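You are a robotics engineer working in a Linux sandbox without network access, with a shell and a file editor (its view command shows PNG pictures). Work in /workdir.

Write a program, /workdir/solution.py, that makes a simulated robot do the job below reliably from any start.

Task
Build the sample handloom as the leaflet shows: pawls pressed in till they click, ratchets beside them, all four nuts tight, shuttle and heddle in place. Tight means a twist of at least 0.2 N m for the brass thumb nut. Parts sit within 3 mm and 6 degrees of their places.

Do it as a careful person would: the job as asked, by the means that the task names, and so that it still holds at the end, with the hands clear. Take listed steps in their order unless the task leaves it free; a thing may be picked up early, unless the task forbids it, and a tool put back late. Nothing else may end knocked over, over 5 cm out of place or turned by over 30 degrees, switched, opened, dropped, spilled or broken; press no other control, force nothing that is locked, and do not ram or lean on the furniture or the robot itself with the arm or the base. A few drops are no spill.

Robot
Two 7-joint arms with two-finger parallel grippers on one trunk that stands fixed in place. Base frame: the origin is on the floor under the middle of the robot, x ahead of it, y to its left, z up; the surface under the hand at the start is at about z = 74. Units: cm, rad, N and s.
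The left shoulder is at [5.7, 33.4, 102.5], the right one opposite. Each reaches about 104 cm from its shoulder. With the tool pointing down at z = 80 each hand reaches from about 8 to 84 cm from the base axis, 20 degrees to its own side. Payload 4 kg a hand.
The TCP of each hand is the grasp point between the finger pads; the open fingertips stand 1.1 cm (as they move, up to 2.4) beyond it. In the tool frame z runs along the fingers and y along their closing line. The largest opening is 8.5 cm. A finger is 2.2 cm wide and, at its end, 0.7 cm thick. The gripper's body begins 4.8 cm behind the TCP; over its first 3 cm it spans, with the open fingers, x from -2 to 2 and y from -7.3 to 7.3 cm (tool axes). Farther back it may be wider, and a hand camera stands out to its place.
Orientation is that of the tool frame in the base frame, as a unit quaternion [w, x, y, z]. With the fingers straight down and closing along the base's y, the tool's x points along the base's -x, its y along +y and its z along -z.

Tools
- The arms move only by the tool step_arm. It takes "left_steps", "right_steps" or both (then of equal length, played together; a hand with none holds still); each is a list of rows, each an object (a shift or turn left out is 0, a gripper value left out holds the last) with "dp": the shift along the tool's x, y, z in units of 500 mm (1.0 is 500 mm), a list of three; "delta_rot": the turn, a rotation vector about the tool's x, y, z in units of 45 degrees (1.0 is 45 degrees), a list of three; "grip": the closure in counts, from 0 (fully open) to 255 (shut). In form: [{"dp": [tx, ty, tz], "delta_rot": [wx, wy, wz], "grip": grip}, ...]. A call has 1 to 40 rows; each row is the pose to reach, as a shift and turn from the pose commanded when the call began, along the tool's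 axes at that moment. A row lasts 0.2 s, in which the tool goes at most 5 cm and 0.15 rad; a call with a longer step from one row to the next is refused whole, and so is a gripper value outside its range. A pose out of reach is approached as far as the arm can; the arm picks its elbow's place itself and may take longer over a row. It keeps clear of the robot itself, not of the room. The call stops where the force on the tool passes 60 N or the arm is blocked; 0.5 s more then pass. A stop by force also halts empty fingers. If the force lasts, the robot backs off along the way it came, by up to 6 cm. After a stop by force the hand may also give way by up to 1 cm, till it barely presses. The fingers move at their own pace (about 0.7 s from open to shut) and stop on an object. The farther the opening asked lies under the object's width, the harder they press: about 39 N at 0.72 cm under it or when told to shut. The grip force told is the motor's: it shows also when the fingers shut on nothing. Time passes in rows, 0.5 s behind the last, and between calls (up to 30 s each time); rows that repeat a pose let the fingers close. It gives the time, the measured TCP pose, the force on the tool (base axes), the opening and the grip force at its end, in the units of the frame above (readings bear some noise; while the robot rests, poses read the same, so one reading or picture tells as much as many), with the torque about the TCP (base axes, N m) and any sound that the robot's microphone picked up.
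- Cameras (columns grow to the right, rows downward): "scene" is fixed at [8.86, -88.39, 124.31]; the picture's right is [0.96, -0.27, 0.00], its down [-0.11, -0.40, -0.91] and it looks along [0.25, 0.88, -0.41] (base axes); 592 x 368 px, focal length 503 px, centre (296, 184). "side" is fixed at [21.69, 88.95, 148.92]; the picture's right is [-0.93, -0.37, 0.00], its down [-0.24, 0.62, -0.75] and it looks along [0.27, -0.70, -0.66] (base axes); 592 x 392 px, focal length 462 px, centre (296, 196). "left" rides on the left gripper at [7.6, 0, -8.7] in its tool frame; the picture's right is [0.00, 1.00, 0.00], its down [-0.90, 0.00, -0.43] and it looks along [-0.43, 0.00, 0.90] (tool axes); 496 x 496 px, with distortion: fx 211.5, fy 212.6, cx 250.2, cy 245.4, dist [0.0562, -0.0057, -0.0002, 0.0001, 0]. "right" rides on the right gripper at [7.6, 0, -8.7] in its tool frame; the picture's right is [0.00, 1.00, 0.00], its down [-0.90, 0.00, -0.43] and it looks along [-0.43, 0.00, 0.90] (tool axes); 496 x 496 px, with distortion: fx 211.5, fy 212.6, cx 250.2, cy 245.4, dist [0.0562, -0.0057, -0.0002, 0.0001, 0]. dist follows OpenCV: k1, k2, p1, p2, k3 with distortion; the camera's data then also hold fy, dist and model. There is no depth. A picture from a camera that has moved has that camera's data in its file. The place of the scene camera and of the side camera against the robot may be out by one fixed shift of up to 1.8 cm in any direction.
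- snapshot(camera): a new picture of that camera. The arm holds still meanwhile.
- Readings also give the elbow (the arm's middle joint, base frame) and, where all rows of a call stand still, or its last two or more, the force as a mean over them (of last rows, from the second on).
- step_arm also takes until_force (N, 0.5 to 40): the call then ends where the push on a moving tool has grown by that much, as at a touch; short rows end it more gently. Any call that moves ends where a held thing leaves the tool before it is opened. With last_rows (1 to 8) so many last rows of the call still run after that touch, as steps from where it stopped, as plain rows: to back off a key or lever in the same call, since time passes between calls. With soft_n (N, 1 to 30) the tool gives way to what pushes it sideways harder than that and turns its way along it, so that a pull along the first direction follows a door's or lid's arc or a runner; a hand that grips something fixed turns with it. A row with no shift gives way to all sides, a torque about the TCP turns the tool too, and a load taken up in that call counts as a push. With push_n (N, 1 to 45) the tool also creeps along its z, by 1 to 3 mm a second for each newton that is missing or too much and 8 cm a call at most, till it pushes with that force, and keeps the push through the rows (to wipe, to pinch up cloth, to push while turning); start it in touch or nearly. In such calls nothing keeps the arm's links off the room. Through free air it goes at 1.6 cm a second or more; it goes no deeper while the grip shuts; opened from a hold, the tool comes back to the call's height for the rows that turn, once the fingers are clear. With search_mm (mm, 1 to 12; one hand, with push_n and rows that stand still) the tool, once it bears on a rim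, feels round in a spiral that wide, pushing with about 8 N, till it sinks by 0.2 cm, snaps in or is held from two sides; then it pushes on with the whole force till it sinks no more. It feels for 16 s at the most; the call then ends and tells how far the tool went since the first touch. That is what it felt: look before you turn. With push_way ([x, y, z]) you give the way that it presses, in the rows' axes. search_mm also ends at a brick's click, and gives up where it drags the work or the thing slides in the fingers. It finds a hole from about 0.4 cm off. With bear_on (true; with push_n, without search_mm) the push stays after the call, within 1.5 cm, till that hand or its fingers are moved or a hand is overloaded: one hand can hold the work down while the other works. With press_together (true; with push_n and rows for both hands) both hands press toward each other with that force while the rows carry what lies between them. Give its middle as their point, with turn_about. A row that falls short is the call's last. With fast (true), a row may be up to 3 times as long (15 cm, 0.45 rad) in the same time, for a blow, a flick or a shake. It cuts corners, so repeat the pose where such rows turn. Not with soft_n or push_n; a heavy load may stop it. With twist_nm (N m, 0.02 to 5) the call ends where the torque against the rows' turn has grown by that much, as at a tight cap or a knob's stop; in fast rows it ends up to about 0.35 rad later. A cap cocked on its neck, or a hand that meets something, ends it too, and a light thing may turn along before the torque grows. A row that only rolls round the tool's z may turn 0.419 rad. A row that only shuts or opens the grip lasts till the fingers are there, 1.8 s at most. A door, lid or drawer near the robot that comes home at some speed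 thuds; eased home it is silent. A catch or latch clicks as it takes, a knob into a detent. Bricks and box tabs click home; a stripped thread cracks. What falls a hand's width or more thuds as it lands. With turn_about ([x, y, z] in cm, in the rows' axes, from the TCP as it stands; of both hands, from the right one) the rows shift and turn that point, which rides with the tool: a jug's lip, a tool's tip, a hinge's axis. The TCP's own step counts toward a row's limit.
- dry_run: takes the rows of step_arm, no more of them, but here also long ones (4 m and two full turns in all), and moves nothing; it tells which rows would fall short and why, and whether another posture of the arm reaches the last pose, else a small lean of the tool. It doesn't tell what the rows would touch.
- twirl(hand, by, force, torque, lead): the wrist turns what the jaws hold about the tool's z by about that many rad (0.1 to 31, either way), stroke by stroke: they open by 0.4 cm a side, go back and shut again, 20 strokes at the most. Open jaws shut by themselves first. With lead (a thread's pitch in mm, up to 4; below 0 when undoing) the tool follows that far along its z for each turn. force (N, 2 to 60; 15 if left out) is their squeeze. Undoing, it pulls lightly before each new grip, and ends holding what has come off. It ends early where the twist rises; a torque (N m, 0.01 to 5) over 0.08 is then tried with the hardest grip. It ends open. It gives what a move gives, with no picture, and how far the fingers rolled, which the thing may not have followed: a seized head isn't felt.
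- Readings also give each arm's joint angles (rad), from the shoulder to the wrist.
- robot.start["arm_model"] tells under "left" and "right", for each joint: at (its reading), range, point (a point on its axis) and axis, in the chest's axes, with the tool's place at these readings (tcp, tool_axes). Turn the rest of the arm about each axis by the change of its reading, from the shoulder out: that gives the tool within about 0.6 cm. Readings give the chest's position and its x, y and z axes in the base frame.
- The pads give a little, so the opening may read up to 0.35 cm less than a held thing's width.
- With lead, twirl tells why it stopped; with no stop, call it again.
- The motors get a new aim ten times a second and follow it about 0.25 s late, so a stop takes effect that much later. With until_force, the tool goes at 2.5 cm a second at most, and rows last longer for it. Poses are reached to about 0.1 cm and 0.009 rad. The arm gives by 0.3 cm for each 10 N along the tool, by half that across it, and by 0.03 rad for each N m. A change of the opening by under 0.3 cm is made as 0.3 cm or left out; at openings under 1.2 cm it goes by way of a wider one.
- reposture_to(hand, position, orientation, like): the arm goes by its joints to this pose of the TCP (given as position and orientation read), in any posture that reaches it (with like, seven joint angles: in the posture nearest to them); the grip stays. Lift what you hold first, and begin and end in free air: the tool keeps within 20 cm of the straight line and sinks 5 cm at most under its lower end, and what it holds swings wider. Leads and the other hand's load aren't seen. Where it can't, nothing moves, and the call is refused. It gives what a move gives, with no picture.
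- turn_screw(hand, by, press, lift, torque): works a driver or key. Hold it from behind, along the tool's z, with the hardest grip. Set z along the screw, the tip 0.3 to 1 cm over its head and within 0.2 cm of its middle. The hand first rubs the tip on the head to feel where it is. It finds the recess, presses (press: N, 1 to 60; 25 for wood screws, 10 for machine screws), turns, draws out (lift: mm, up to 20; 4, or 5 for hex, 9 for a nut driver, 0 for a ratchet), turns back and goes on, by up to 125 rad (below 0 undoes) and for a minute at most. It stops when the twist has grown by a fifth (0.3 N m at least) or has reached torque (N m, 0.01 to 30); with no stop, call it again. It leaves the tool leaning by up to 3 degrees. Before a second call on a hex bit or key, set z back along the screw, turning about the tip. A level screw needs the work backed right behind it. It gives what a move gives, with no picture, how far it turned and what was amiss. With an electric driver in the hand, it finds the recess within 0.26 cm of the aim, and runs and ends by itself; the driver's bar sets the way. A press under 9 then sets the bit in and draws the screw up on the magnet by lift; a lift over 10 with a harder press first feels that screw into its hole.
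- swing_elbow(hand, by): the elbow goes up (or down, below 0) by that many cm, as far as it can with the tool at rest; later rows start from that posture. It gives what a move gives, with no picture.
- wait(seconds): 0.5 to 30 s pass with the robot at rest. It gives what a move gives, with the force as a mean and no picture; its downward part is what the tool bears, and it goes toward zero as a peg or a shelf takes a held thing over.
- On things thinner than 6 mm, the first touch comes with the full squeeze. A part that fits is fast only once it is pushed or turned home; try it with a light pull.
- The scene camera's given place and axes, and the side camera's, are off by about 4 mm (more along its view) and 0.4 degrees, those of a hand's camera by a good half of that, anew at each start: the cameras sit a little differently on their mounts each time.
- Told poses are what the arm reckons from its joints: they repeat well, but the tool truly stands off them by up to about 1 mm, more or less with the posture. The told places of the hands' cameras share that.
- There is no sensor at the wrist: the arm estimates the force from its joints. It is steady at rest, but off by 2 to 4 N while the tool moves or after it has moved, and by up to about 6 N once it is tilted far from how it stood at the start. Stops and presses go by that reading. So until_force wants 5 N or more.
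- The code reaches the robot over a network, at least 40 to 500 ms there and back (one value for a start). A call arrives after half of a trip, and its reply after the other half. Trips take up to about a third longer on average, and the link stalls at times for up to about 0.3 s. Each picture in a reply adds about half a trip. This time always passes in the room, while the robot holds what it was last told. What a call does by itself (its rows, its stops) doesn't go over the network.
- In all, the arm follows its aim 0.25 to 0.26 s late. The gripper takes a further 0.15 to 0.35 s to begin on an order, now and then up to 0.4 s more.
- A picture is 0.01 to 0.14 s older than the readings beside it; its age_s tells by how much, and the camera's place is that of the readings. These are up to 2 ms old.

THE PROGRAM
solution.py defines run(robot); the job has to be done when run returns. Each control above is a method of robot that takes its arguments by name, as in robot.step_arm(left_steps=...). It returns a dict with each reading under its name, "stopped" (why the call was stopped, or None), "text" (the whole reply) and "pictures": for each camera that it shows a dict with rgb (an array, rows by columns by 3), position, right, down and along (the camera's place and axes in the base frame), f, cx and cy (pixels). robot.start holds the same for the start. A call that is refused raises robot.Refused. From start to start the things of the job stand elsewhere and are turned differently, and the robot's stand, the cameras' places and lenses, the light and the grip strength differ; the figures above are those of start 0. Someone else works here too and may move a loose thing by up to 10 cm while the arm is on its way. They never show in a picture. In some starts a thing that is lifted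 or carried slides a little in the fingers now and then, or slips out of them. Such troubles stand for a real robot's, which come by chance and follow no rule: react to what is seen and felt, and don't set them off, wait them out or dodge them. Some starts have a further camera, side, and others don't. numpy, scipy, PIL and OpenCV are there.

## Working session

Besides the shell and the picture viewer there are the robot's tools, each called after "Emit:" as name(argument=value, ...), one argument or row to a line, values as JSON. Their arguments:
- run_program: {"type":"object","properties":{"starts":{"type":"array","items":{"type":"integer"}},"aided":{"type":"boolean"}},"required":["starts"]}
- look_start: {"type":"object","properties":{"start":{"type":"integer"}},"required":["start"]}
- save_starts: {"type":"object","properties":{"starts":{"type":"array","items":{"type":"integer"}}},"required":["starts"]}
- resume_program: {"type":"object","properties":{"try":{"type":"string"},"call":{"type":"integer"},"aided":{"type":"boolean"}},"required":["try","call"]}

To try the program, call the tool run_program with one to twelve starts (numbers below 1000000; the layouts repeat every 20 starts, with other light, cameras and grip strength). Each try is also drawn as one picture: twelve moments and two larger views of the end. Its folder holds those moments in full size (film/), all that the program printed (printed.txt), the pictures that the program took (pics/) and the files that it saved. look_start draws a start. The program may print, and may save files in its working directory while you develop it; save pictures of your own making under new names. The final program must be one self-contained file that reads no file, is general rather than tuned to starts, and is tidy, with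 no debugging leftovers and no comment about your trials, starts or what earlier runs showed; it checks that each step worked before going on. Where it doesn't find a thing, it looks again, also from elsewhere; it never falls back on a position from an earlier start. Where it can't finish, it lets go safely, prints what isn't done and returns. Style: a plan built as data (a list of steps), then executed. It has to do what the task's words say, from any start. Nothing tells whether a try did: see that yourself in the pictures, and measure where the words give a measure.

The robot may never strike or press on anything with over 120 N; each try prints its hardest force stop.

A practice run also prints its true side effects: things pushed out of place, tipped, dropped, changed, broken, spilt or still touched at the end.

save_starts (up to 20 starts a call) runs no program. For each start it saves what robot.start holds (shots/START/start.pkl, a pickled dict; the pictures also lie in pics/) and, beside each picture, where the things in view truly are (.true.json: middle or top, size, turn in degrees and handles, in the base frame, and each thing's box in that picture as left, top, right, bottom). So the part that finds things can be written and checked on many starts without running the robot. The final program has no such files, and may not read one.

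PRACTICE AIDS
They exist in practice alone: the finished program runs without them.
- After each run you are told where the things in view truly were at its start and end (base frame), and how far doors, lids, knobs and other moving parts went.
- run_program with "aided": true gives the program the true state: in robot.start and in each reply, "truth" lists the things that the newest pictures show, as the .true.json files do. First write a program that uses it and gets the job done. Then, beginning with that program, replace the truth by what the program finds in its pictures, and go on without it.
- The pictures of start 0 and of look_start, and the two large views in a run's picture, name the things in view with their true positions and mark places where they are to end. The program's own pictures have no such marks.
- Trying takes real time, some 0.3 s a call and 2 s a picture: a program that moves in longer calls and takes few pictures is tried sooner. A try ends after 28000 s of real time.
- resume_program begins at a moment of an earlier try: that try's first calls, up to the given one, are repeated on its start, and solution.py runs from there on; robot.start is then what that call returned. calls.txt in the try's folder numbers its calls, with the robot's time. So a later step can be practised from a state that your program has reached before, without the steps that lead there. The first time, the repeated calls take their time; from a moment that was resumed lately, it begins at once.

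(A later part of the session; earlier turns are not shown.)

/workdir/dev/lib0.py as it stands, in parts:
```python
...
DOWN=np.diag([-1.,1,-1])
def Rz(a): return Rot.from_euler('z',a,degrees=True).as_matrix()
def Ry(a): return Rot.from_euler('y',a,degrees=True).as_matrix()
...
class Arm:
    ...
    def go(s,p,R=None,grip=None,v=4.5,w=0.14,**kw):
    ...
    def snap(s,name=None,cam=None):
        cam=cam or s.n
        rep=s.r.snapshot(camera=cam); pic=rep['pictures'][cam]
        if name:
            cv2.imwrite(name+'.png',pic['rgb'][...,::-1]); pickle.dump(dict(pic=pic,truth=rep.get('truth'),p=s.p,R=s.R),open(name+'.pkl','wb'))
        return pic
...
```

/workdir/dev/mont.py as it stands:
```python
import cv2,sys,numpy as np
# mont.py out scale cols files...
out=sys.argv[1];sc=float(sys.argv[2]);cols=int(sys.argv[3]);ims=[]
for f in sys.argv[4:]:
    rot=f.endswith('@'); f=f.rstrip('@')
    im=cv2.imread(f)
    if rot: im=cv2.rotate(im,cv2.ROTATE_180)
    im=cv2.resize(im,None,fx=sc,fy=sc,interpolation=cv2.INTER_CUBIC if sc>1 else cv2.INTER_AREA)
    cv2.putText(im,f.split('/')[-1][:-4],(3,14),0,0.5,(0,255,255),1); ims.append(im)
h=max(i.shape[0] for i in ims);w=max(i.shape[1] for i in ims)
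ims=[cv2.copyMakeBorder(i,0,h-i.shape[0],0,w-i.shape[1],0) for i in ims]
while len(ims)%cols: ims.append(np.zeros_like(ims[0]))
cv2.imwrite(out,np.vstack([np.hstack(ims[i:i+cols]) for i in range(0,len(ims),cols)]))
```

View /workdir/v/leaflet.png

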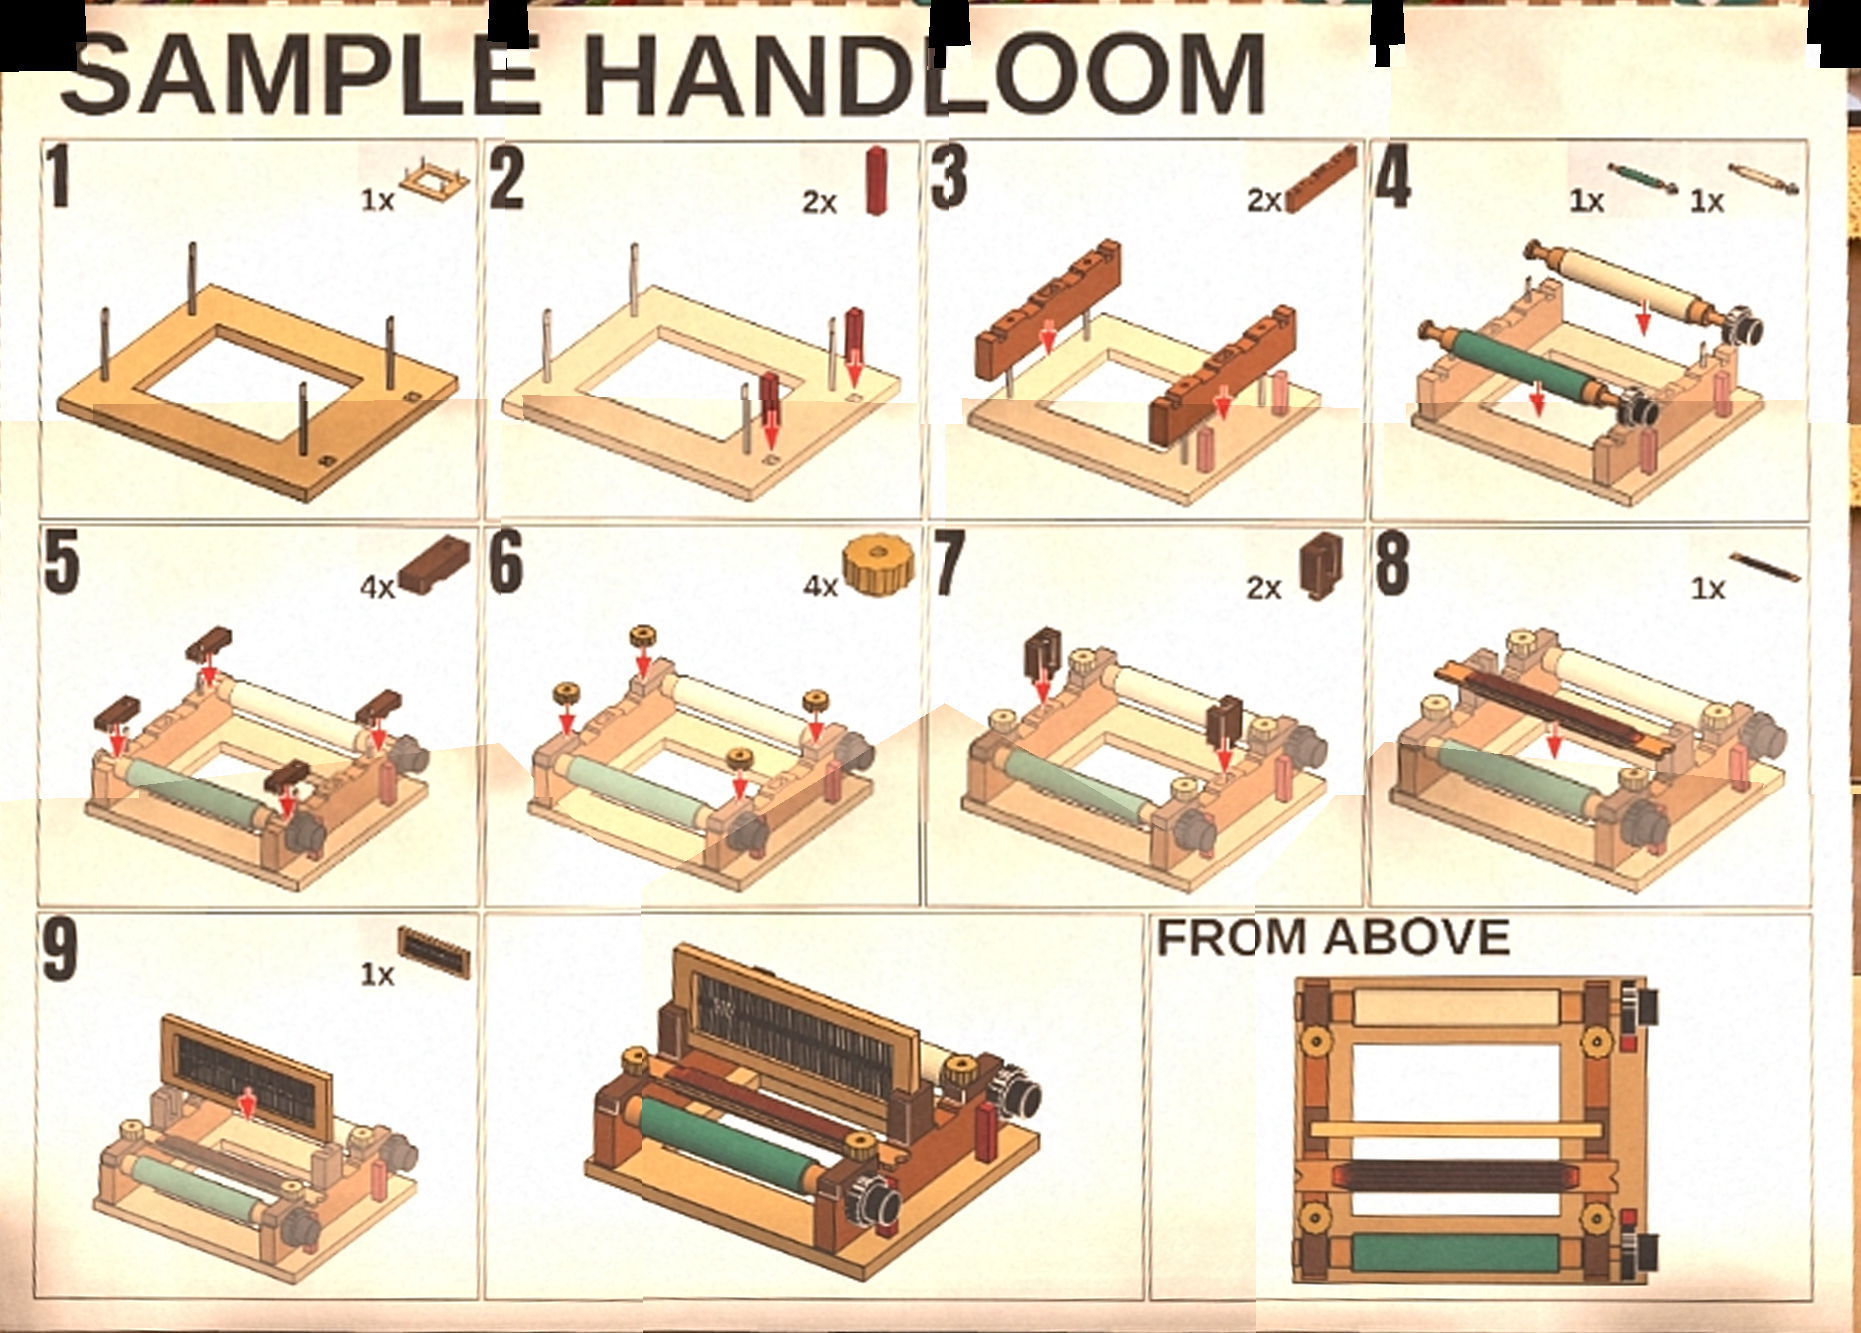

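View /workdir/v/r.png

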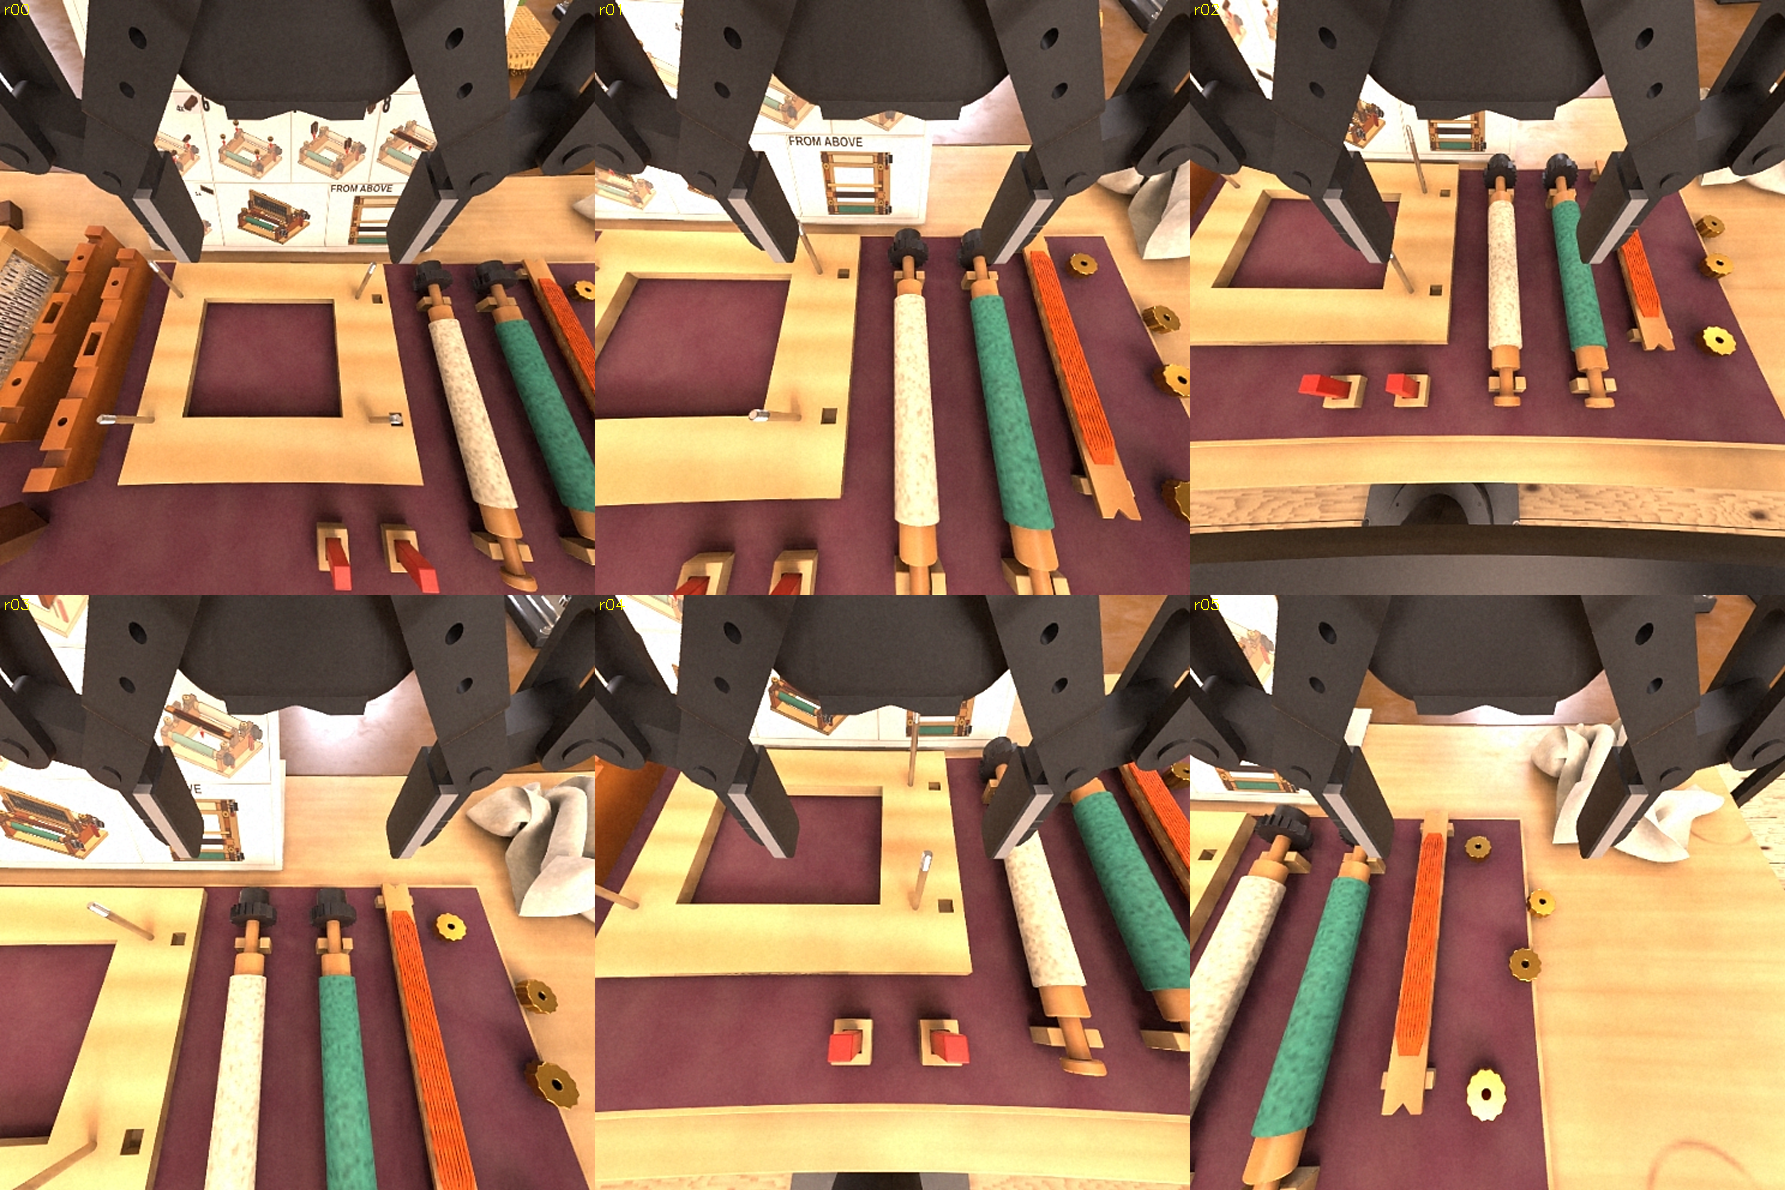

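View /workdir/v/l.png

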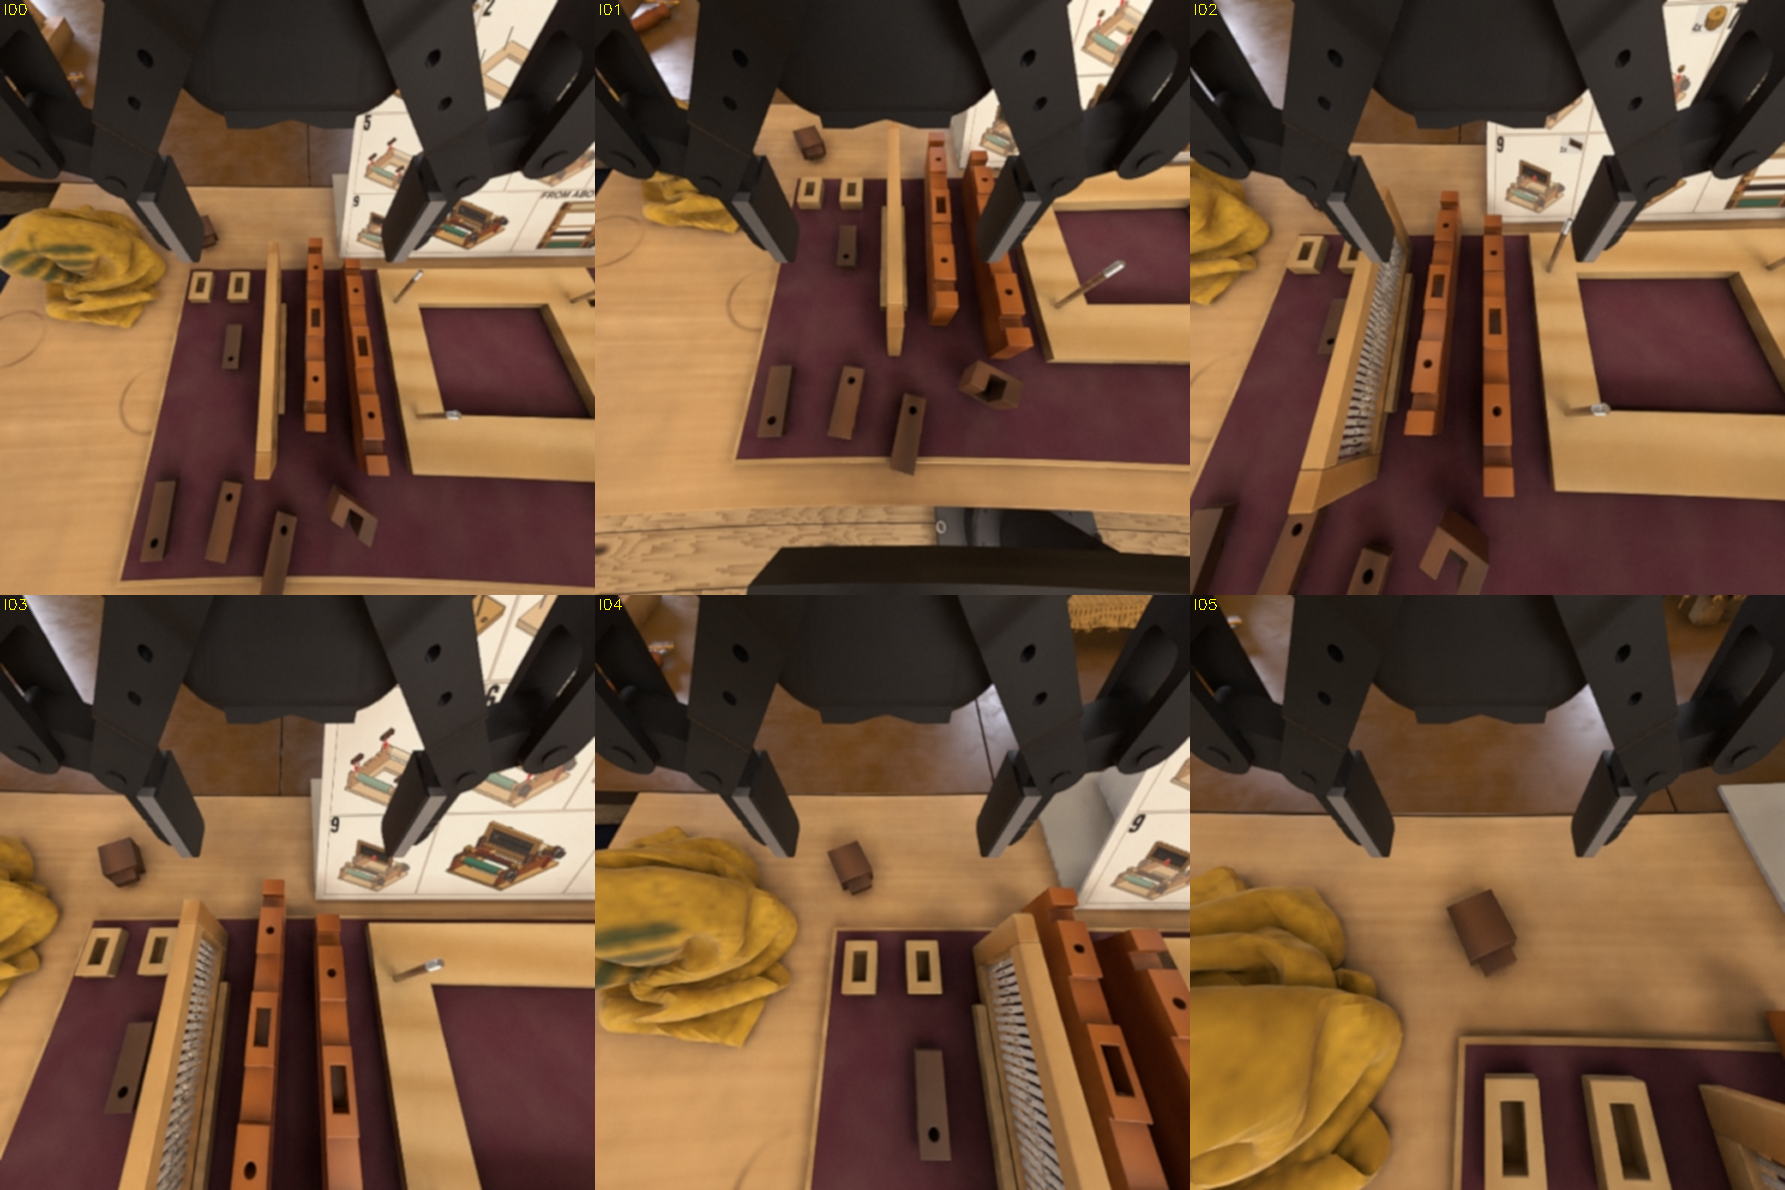

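```bash
cd /workdir
python3 - <<'E'
import pickle,cv2,numpy as np
for s in range(20):
    d=pickle.load(open(f'shots/{s}/start.pkl','rb'))
    o=[]
    for c in ('left','right'):
        p=d['pictures'][c]; g=cv2.cvtColor(p['rgb'],cv2.COLOR_RGB2GRAY).astype(float)
        o.append((c,p['rgb'].shape,p['f'],p['fy'],p['cx'],p['cy'],list(p['dist'][:2]),round(g.mean()),round(cv2.Laplacian(g,cv2.CV_64F).std(),1)))
    print(s,o)
E
python3 dev/mont.py v/a.png 0.75 5 shots/{0,1,2,3,4,5,6,7,8,9,10,11,12,13,14,15,16,17,18,19}/pics/000_left.png@
```

```text
0 [('left', (496, 496, 3), 211.5, 212.6, 250.2, 245.4, [np.float64(0.0562), np.float64(-0.0057)], 90, np.float64(8.9)), ('right', (496, 496, 3), 211.5, 212.6, 250.2, 245.4, [np.float64(0.0562), np.float64(-0.0057)], 142, np.float64(33.6))]
1 [('left', (496, 496, 3), 211.5, 212.6, 250.2, 245.4, [np.float64(0.0562), np.float64(-0.0057)], 81, np.float64(14.0)), ('right', (496, 496, 3), 211.5, 212.6, 250.2, 245.4, [np.float64(0.0562), np.float64(-0.0057)], 87, np.float64(28.9))]
2 [('left', (496, 496, 3), 211.5, 212.6, 250.2, 245.4, [np.float64(0.0562), np.float64(-0.0057)], 96, np.float64(18.5)), ('right', (496, 496, 3), 211.5, 212.6, 250.2, 245.4, [np.float64(0.0562), np.float64(-0.0057)], 104, np.float64(18.2))]
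3 [('left', (496, 496, 3), 211.5, 212.6, 250.2, 245.4, [np.float64(0.0562), np.float64(-0.0057)], 98, np.float64(10.6)), ('right', (496, 496, 3), 211.5, 212.6, 250.2, 245.4, [np.float64(0.0562), np.float64(-0.0057)], 105, np.float64(20.2))]
4 [('left', (496, 496, 3), 211.5, 212.6, 250.2, 245.4, [np.float64(0.0562), np.float64(-0.0057)], 90, np.float64(14.3)), ('right', (496, 496, 3), 211.5, 212.6, 250.2, 245.4, [np.float64(0.0562), np.float64(-0.0057)], 100, np.float64(12.1))]
5 [('left', (496, 496, 3), 211.5, 212.6, 250.2, 245.4, [np.float64(0.0562), np.float64(-0.0057)], 97, np.float64(14.6)), ('right', (496, 496, 3), 211.5, 212.6, 250.2, 245.4, [np.float64(0.0562), np.float64(-0.0057)], 97, np.float64(15.8))]
6 [('left', (496, 496, 3), 211.5, 212.6, 250.2, 245.4, [np.float64(0.0562), np.float64(-0.0057)], 88, np.float64(18.0)), ('right', (496, 496, 3), 211.5, 212.6, 250.2, 245.4, [np.float64(0.0562), np.float64(-0.0057)], 97, np.float64(14.9))]
7 [('left', (496, 496, 3), 211.5, 212.6, 250.2, 245.4, [np.float64(0.0562), np.float64(-0.0057)], 125, np.float64(37.1)), ('right', (496, 496, 3), 211.5, 212.6, 250.2, 245.4, [np.float64(0.0562), np.float64(-0.0057)], 118, np.float64(14.3))]
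8 [('left', (496, 496, 3), 211.5, 212.6, 250.2, 245.4, [np.float64(0.0562), np.float64(-0.0057)], 101, np.float64(23.4)), ('right', (496, 496, 3), 211.5, 212.6, 250.2, 245.4, [np.float64(0.0562), np.float64(-0.0057)], 114, np.float64(29.3))]
9 [('left', (496, 496, 3), 211.5, 212.6, 250.2, 245.4, [np.float64(0.0562), np.float64(-0.0057)], 82, np.float64(9.9)), ('right', (496, 496, 3), 211.5, 212.6, 250.2, 245.4, [np.float64(0.0562), np.float64(-0.0057)], 98, np.float64(14.4))]
10 [('left', (496, 496, 3), 211.5, 212.6, 250.2, 245.4, [np.float64(0.0562), np.float64(-0.0057)], 121, np.float64(23.9)), ('right', (496, 496, 3), 211.5, 212.6, 250.2, 245.4, [np.float64(0.0562), np.float64(-0.0057)], 108, np.float64(20.5))]
11 [('left', (496, 496, 3), 211.5, 212.6, 250.2, 245.4, [np.float64(0.0562), np.float64(-0.0057)], 105, np.float64(16.5)), ('right', (496, 496, 3), 211.5, 212.6, 250.2, 245.4, [np.float64(0.0562), np.float64(-0.0057)], 92, np.float64(18.4))]
12 [('left', (496, 496, 3), 211.5, 212.6, 250.2, 245.4, [np.float64(0.0562), np.float64(-0.0057)], 89, np.float64(13.2)), ('right', (496, 496, 3), 211.5, 212.6, 250.2, 245.4, [np.float64(0.0562), np.float64(-0.0057)], 110, np.float64(17.9))]
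13 [('left', (496, 496, 3), 211.5, 212.6, 250.2, 245.4, [np.float64(0.0562), np.float64(-0.0057)], 90, np.float64(14.6)), ('right', (496, 496, 3), 211.5, 212.6, 250.2, 245.4, [np.float64(0.0562), np.float64(-0.0057)], 115, np.float64(9.8))]
14 [('left', (496, 496, 3), 211.5, 212.6, 250.2, 245.4, [np.float64(0.0562), np.float64(-0.0057)], 95, np.float64(29.1)), ('right', (496, 496, 3), 211.5, 212.6, 250.2, 245.4, [np.float64(0.0562), np.float64(-0.0057)], 110, np.float64(22.4))]
15 [('left', (496, 496, 3), 211.5, 212.6, 250.2, 245.4, [np.float64(0.0562), np.float64(-0.0057)], 81, np.float64(16.7)), ('right', (496, 496, 3), 211.5, 212.6, 250.2, 245.4, [np.float64(0.0562), np.float64(-0.0057)], 94, np.float64(14.1))]
16 [('left', (496, 496, 3), 211.5, 212.6, 250.2, 245.4, [np.float64(0.0562), np.float64(-0.0057)], 100, np.float64(14.1)), ('right', (496, 496, 3), 211.5, 212.6, 250.2, 245.4, [np.float64(0.0562), np.float64(-0.0057)], 99, np.float64(11.6))]
17 [('left', (496, 496, 3), 211.5, 212.6, 250.2, 245.4, [np.float64(0.0562), np.float64(-0.0057)], 86, np.float64(14.3)), ('right', (496, 496, 3), 211.5, 212.6, 250.2, 245.4, [np.float64(0.0562), np.float64(-0.0057)], 75, np.float64(11.6))]
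18 [('left', (496, 496, 3), 211.5, 212.6, 250.2, 245.4, [np.float64(0.0562), np.float64(-0.0057)], 83, np.float64(19.0)), ('right', (496, 496, 3), 211.5, 212.6, 250.2, 245.4, [np.float64(0.0562), np.float64(-0.0057)], 95, np.float64(10.8))]
19 [('left', (496, 496, 3), 211.5, 212.6, 250.2, 245.4, [np.float64(0.0562), np.float64(-0.0057)], 82, np.float64(11.3)), ('right', (496, 496, 3), 211.5, 212.6, 250.2, 245.4, [np.float64(0.0562), np.float64(-0.0057)], 103, np.float64(8.1))]
```

View /workdir/v/a.png

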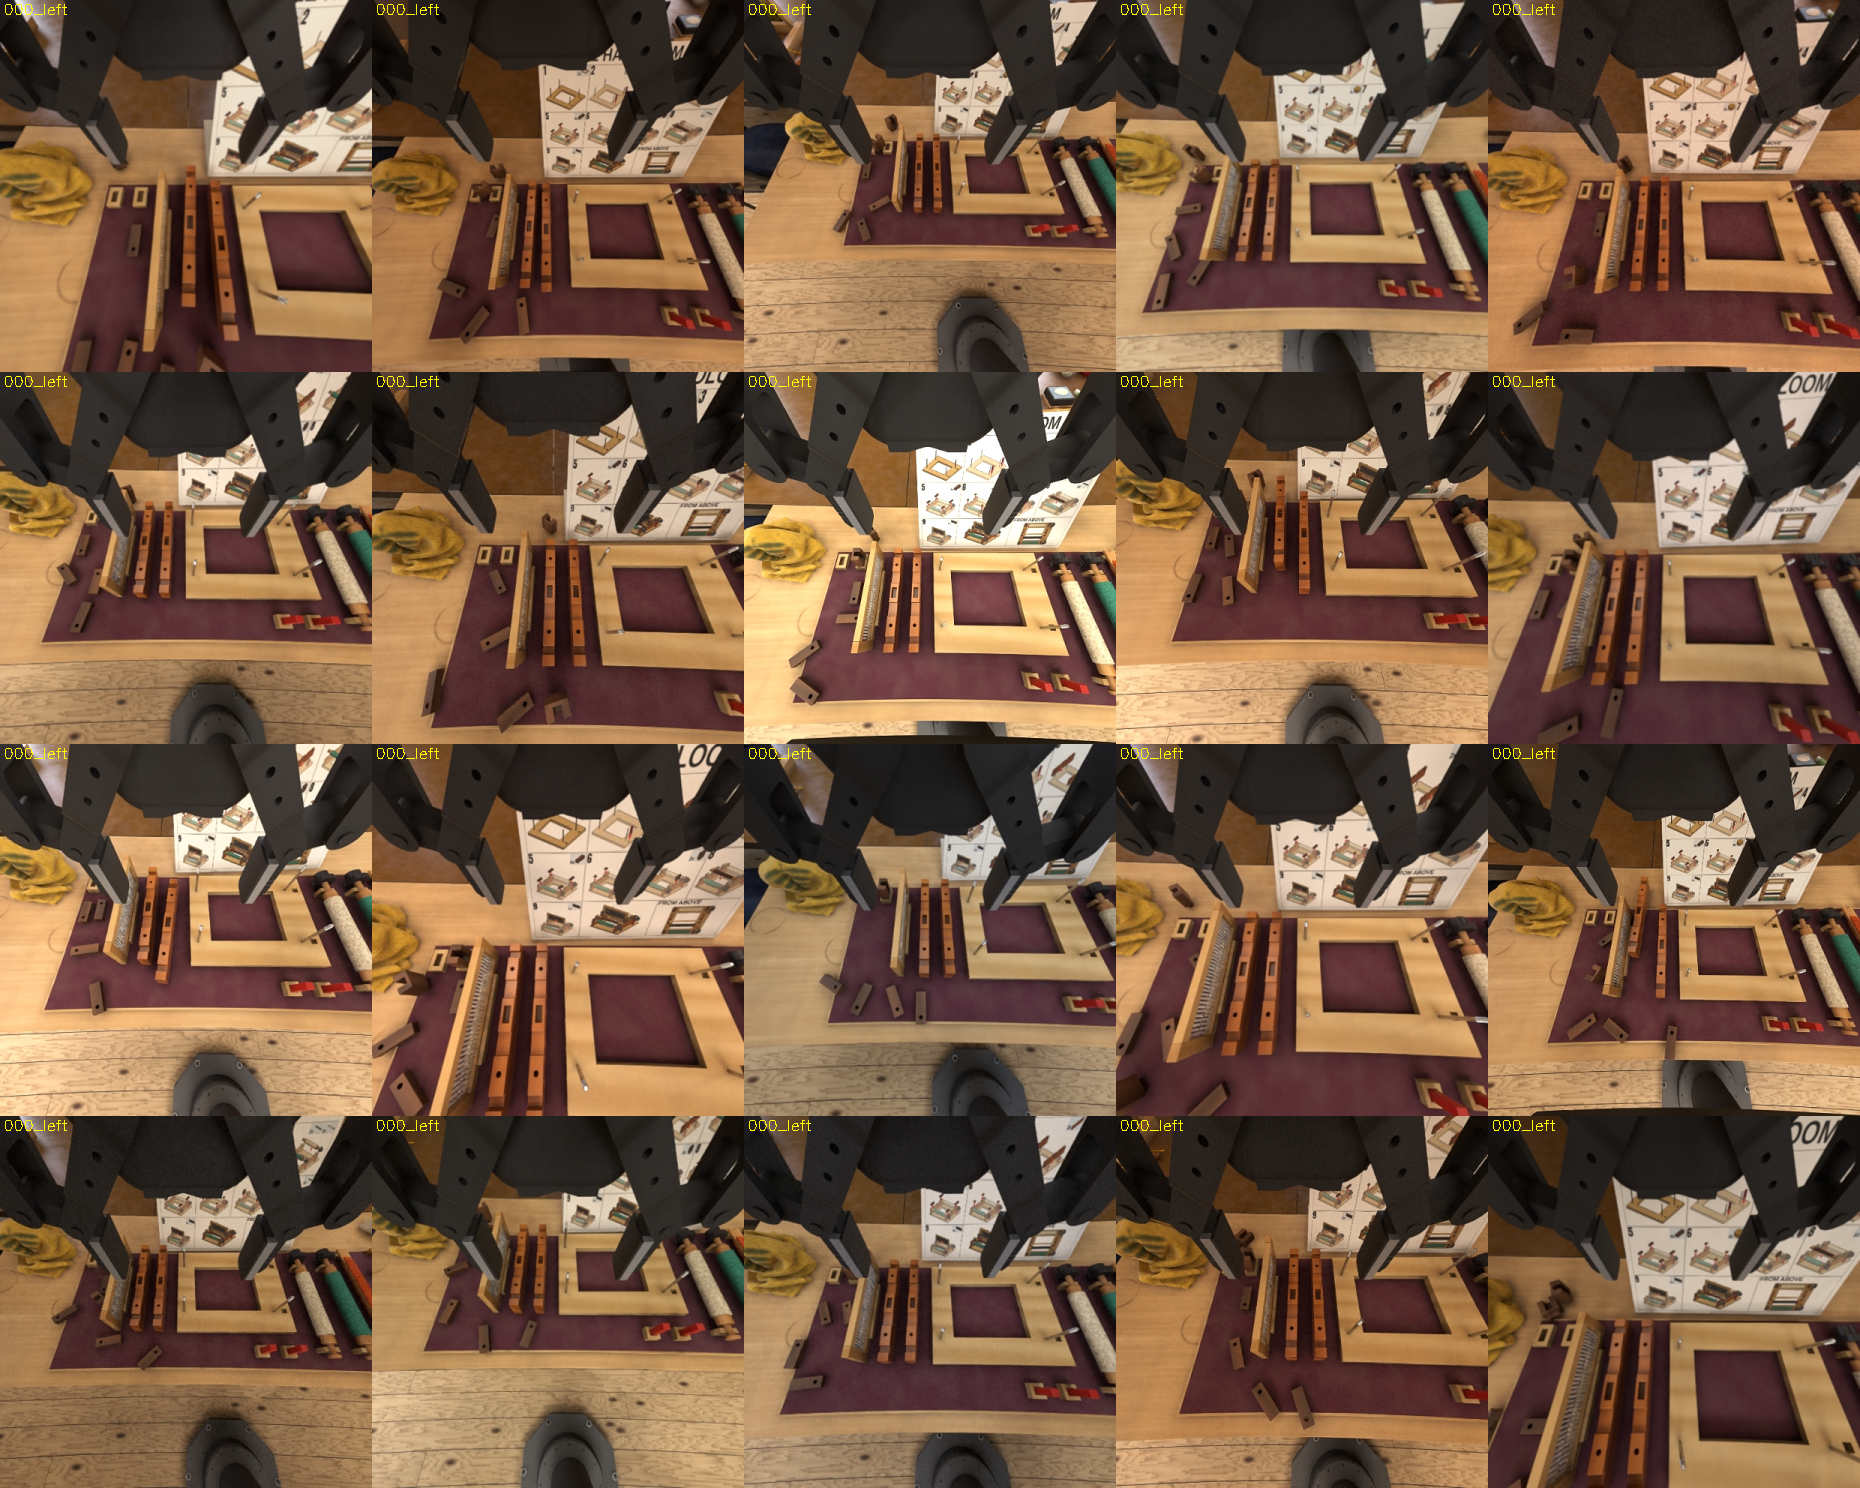

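```bash
cd /workdir; cat >> dev/lib0.py <<'E'
CAM=np.array([7.6,0,-8.7]); ALONG=np.array([-0.431,0,0.902])
def aim(target,dist,yaw,pitch=0):
    R=Rz(yaw)@Ry(-pitch)@DOWN
    cam=np.array(target,float)-dist*R@ALONG
    return cam-R@CAM,R
E
cat > dev/e3.py <<'E'
def run(robot):
    L=Arm(robot,'left');R=Arm(robot,'right')
    R.go([35,-50,112])
    k=0
    def shot(A,t,d,yaw,pitch=0):
        nonlocal k
        p,Rm=aim(t,d,yaw,pitch)
        A.go([A.p[0],A.p[1],max(A.p[2],96)]);A.go([p[0],p[1],max(p[2],96)],Rm)
        rep=A.go(p,Rm); print(k,np.round(p,1),rep[A.n+'_position'],rep[A.n+'_joint angles']);A.snap(f'{A.n[0]}{k:02d}');k+=1
    B=[44.5,-1,76]
    for yaw,pitch in ((0,0),(0,-20),(45,0),(90,0),(-45,0),(-90,0),(-90,25),(0,25)):
        shot(L,[41,-1,76],28,yaw,pitch)
    for t in ([38,10,76],[38,-12,76],[48,10,76],[48,-12,76]):
        shot(L,t,23,0,0)
    # cheek from the side and above
    shot(L,[44.5,20,78],21,90,25);shot(L,[38,20,78],20,90,20);shot(L,[50,20,78],20,90,0);shot(L,[44.5,22,79],20,0,-20);shot(L,[44.5,22,79],20,90,-20)
    # heddle
    shot(L,[44.5,30.5,79],20,-90,35);shot(L,[54.5,36,77],18,-90,30);shot(L,[54.5,36,77],20,0,0);shot(L,[63,34,77],17,-90,20);shot(L,[63,34,77],17,-45,20);shot(L,[63,34,77],18,20,-20)
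    shot(L,[26,42,75.5],15,0,0);shot(L,[26,42,75.5],15,-90,35);shot(L,[32,44,75.5],15,-50,40)
    L.go([L.p[0],L.p[1],100]);L.go([35,50,112],DOWN)
    for yaw,pitch in ((0,0),(0,-20),(45,0),(90,0),(-45,0),(-90,0),(90,25),(0,25)):
        shot(R,[41,-1,76],28,yaw,pitch)
    shot(R,[41,-23,77],24,90,-20);shot(R,[41,-23,77],24,90,20);shot(R,[31,-23,77],17,0,-20);shot(R,[51,-23,77],17,0,-20);shot(R,[44.5,-33.5,76],18,90,35);shot(R,[27.5,-7.5,78],18,0,30);shot(R,[27.5,-7.5,76],19,0,-20)
    shot(R,[33.4,-38.5,75.6],14.5,0,0);shot(R,[33.4,-38.5,75.6],14.5,60,35);shot(R,[44,-42,75.6],20,0,0);shot(R,[52,-26,77],18,90,25)
E
cat dev/lib0.py dev/e3.py > solution.py
```

```text
(no output)
```

Emit:
run_program(
  starts=[7],
)

```text
start 7: the program ran to its end; ended at 295 s after 183 calls; force stops 1, the hardest at 113 N; side effects: none; picture: runs/005_start7/film.png
truly, at the start (base frame, cm): loom cheek middle [44.5, 20.0, 77.3], turned -90.0 degrees; heddle block middle [54.5, 36.0, 77.7], turned 90.0 degrees; loom cheek middle [44.5, 25.2, 77.3], turned -90.0 degrees; heddle block middle [63.1, 33.9, 76.7], turned 128.0 degrees; warp beam middle [41.2, -18.9, 77.2], turned -90.0 degrees; cloth beam middle [41.2, -26.6, 77.2], turned -90.0 degrees; bearing block middle [39.2, 36.2, 75.5], turned 1.0 degrees; bearing block middle [32.3, 44.0, 75.5], turned 38.0 degrees; bearing block middle [45.5, 36.0, 75.5], turned -90.0 degrees; bearing block middle [25.9, 41.7, 75.5], turned -28.0 degrees; rigid heddle middle [44.5, 30.5, 79.2], turned 0.0 degrees; orange stick shuttle middle [44.5, -33.5, 76.2], turned 0.0 degrees; ratchet pawl middle [27.5, -4.5, 78.0], turned -90.0 degrees; ratchet pawl middle [27.5, -10.5, 78.0], turned -90.0 degrees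; brass thumb nut middle [33.4, -38.5, 75.6], turned -180.0 degrees; brass thumb nut middle [34.5, -44.5, 74.9], turned 76.0 degrees
truly, at the end (base frame, cm): loom cheek middle [44.5, 20.0, 77.3], turned -90.0 degrees; heddle block middle [54.5, 36.0, 77.7], turned 90.0 degrees; loom cheek middle [44.5, 25.2, 77.3], turned -90.0 degrees; heddle block middle [63.1, 33.9, 76.7], turned 128.0 degrees; warp beam middle [41.3, -20.7, 76.8], turned 87.0 degrees; cloth beam middle [41.1, -26.6, 77.2], turned -90.0 degrees; bearing block middle [39.2, 36.2, 75.5], turned 1.0 degrees; bearing block middle [32.3, 44.0, 75.5], turned 38.0 degrees; bearing block middle [45.5, 36.0, 75.5], turned -90.0 degrees; bearing block middle [25.9, 41.7, 75.5], turned -28.0 degrees; rigid heddle middle [44.5, 30.5, 79.2], turned 0.0 degrees; orange stick shuttle middle [44.5, -33.5, 76.2], turned 0.0 degrees; ratchet pawl middle [27.5, -4.5, 78.0], turned -90.0 degrees; ratchet pawl middle [27.5, -10.5, 78.0], turned -90.0 degrees; brass thumb nut middle [33.4, -38.5, 75.6], turned -180.0 degrees; brass thumb nut middle [34.5, -44.5, 74.9], turned 76.0 degrees
50.45, 32.92, 86.6] [-0.831, 1.665, -2.086, 1.728, 1.337, 1.792, 3.032]
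21 [61.6 35.4 83.3] [49.7, 31.63, 86.92] [-0.829, 1.361, -1.813, 1.904, 1.337, 1.539, 2.114]
22 [65.3 34.8 84.1] [53.09, 33.5, 86.77] [-0.681, 1.304, -1.372, 1.161, 0.695, 1.693, 1.644]
23 [27.1 42.  80.3] [19.1, 15.58, 93.0] [-0.588, 0.572, -1.662, 2.26, 0.38, 0.984, 1.161]
24 [26.  43.8 80.1] [18.53, 17.03, 99.74] [-1.513, 0.824, -2.578, 2.529, 0.44, 0.771, 2.642]
25 [30.6 45.7 79.9] [20.95, 21.32, 99.23] [-1.817, 0.623, -2.993, 2.531, 0.541, 0.899, 1.833]
26 [36.5 -1.  92.6] [36.4, -0.98, 92.56] [0.18, 0.661, -1.023, 1.684, 0.613, 1.154, 1.772]
27 [42.5 -1.  93.1] [42.37, -0.99, 93.05] [0.152, 0.941, -1.019, 1.216, 0.468, 1.543, 2.073]
28 [37.8 -4.2 92.6] [37.76, -4.11, 92.54] [0.009, 0.764, -1.25, 1.721, 0.766, 1.244, 2.48]
29 [41.  -5.5 92.6] [40.95, -5.48, 92.56] [-0.054, 1.183, -1.749, 1.669, 1.161, 1.698, 3.035]
30 [37.8  2.2 92.6] [37.69, 2.18, 92.55] [0.18, 0.852, -1.241, 1.569, 0.822, 1.326, 0.829]
31 [41.   3.5 92.6] [40.89, 3.49, 92.59] [0.257, 0.806, -1.042, 1.456, 0.707, 1.288, 0.209]
32 [ 41.  -12.   89.1] [40.98, -12.06, 89.07] [-0.426, 1.63, -2.147, 2.044, 1.381, 1.67, 3.065]
33 [30.  -1.  89.1] [29.83, -1.0, 89.08] [0.428, 0.703, -1.218, 2.107, 1.236, 1.22, 0.829]
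34 [ 41.  -21.2  90.1] [40.98, -21.17, 90.06] [-0.197, 1.189, -1.67, 1.831, 1.145, 1.915, 3.054]
35 [ 41.  -30.   88.2] [40.77, -26.55, 89.61] [-0.374, 1.304, -1.848, 1.951, 1.199, 1.995, 3.061]
36 [ 33.5 -23.   83.1] [33.28, -23.94, 81.39] [0.068, 1.031, -0.892, 1.789, 0.757, 1.538, 1.66]
37 [ 53.5 -23.   83.1] [53.44, -24.25, 81.54] [0.223, 1.138, -0.471, 1.052, 0.705, 1.731, 2.283]
38 [ 44.5 -38.   82.1] [43.89, -34.0, 90.59] [-0.635, 1.407, -2.023, 1.943, 1.292, 2.051, 3.063]
STOP stopped in row 3 (right hand): the force on the tool passed its limit at 113 N (the readings are from after the stop); the commanded pose is now the measured one
39 [23.6 -7.5 84.4] [32.93, 1.99, 79.48] [1.028, 1.094, -0.538, 1.438, 0.956, 1.592, 1.096]
40 [29.8 -7.5 84.1] [29.87, -7.71, 84.27] [0.126, 0.771, -0.829, 1.831, 0.346, 1.051, 2.044]
41 [ 34.8 -38.5  80. ] [34.73, -38.83, 81.54] [-0.695, 0.52, -0.714, 2.299, 0.744, 0.574, 2.529]
42 [ 32.7 -39.7  80. ] [32.62, -39.77, 84.72] [-1.182, 2.049, -2.618, 2.381, 1.194, 2.051, 3.063]
43 [ 43.  -42.   84.9] [42.94, -41.86, 89.7] [-1.016, 1.121, -1.702, 1.927, 1.129, 1.578, 2.203]
44 [ 52.  -29.3  83.8] [47.49, -34.1, 88.24] [-0.771, 1.703, -2.264, 1.897, 1.421, 2.004, 3.058]
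```

```bash
cd /workdir; head -22 runs/005_start7/printed.txt | cut -c1-250; python3 - <<'E'
import pickle,numpy as np
for s in (0,7):
    d=pickle.load(open(f'shots/{s}/start.pkl','rb'))
    for h in ('left','right'):
        m=d['arm_model'][h]; P=np.array(m['point']);A=np.array(m['axis'])
        print(h,np.linalg.norm(np.diff(P,axis=0),axis=1).round(2),np.linalg.norm(P[-1]-m['tcp']))
E
```

```text
0 [36.5 -1.  92.6] [36.54, -0.96, 92.59] [0.426, 0.552, -0.63, 1.641, 0.36, 1.068, 1.983]
1 [42.5 -1.  93.1] [42.5, -1.0, 93.03] [0.319, 0.845, -0.66, 1.166, 0.218, 1.497, 2.246]
2 [37.8 -4.2 92.6] [37.85, -4.18, 92.48] [0.592, 0.578, -0.428, 1.531, 0.258, 1.089, 1.279]
3 [41.  -5.5 92.6] [40.99, -5.47, 92.62] [0.709, 0.611, -0.209, 1.419, 0.138, 1.124, 0.632]
4 [37.8  2.2 92.6] [37.78, 2.14, 92.5] [0.244, 0.579, -0.81, 1.684, 0.469, 1.086, 2.73]
5 [41.   3.5 92.6] [40.96, 3.45, 92.53] [-0.005, 1.175, -1.721, 1.628, 1.164, 1.684, 3.037]
6 [41.  10.  89.1] [41.05, 10.04, 89.1] [-0.414, 1.566, -2.063, 2.021, 1.37, 1.569, 3.061]
7 [30.  -1.  89.1] [29.88, -0.96, 89.01] [0.489, 0.7, -1.155, 2.051, 1.218, 1.203, 0.857]
8 [35.7 10.  88. ] [35.69, 10.04, 88.02] [-0.171, 0.871, -1.4, 1.965, 0.948, 1.194, 1.527]
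9 [ 35.7 -12.   88. ] [35.7, -11.99, 88.01] [0.438, 1.026, -1.211, 1.389, 0.962, 1.367, 1.477]
10 [45.7 10.  88. ] [45.74, 10.0, 88.07] [-0.173, 0.969, -1.328, 1.689, 0.981, 1.302, 1.778]
11 [ 45.7 -12.   88. ] [45.75, -11.96, 88.15] [0.405, 1.115, -1.206, 1.112, 1.005, 1.477, 1.733]
12 [44.5 14.4 86.7] [44.49, 14.29, 86.64] [0.223, 0.84, -0.813, 1.595, 0.827, 1.433, 0.276]
13 [38.  15.8 86.4] [38.04, 15.91, 86.42] [0.145, 0.719, -0.873, 1.85, 0.771, 1.255, 0.188]
14 [50.  19.  87.3] [50.02, 18.94, 87.43] [-0.271, 0.775, -0.972, 1.688, 0.717, 1.077, 0.644]
15 [46.7 22.  88.1] [46.74, 21.99, 88.2] [-0.391, 1.131, -1.368, 1.463, 0.815, 1.628, 2.159]
16 [44.5 24.2 88.1] [44.45, 24.19, 88.16] [-0.794, 0.77, -1.173, 1.955, 0.499, 0.806, 1.007]
17 [44.5 36.7 86.1] [43.03, 34.19, 90.7] [-0.84, 1.902, -2.562, 1.944, 1.265, 2.049, 3.063]
18 [54.5 39.9 83.4] [43.09, 33.25, 88.08] [-0.827, 1.969, -2.546, 1.988, 1.323, 2.047, 3.063]
19 [53.5 36.  86.3] [44.44, 29.76, 91.19] [-0.754, 1.136, -1.646, 1.723, 0.916, 1.573, 1.702]
20 [63.  36.  83.3] [50.45, 32.92, 86.6] [-0.831, 1.665, -2.086, 1.728, 1.337, 1.792, 3.032]
21 [61.6 35.4 83.3] [49.7, 31.63, 86.92] [-0.829, 1.361, -1.813, 1.904, 1.337, 1.539, 2.114]
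left [12.85 21.05 21.04 20.85 10.6  16.74] 14.210017593233305
right [12.85 21.04 21.05 20.85 10.59 16.75] 14.200007042251775
left [12.85 21.05 21.05 20.86 10.59 16.75] 14.200003521126323
right [12.85 21.04 21.05 20.86 10.59 16.75] 14.200059859028766
```

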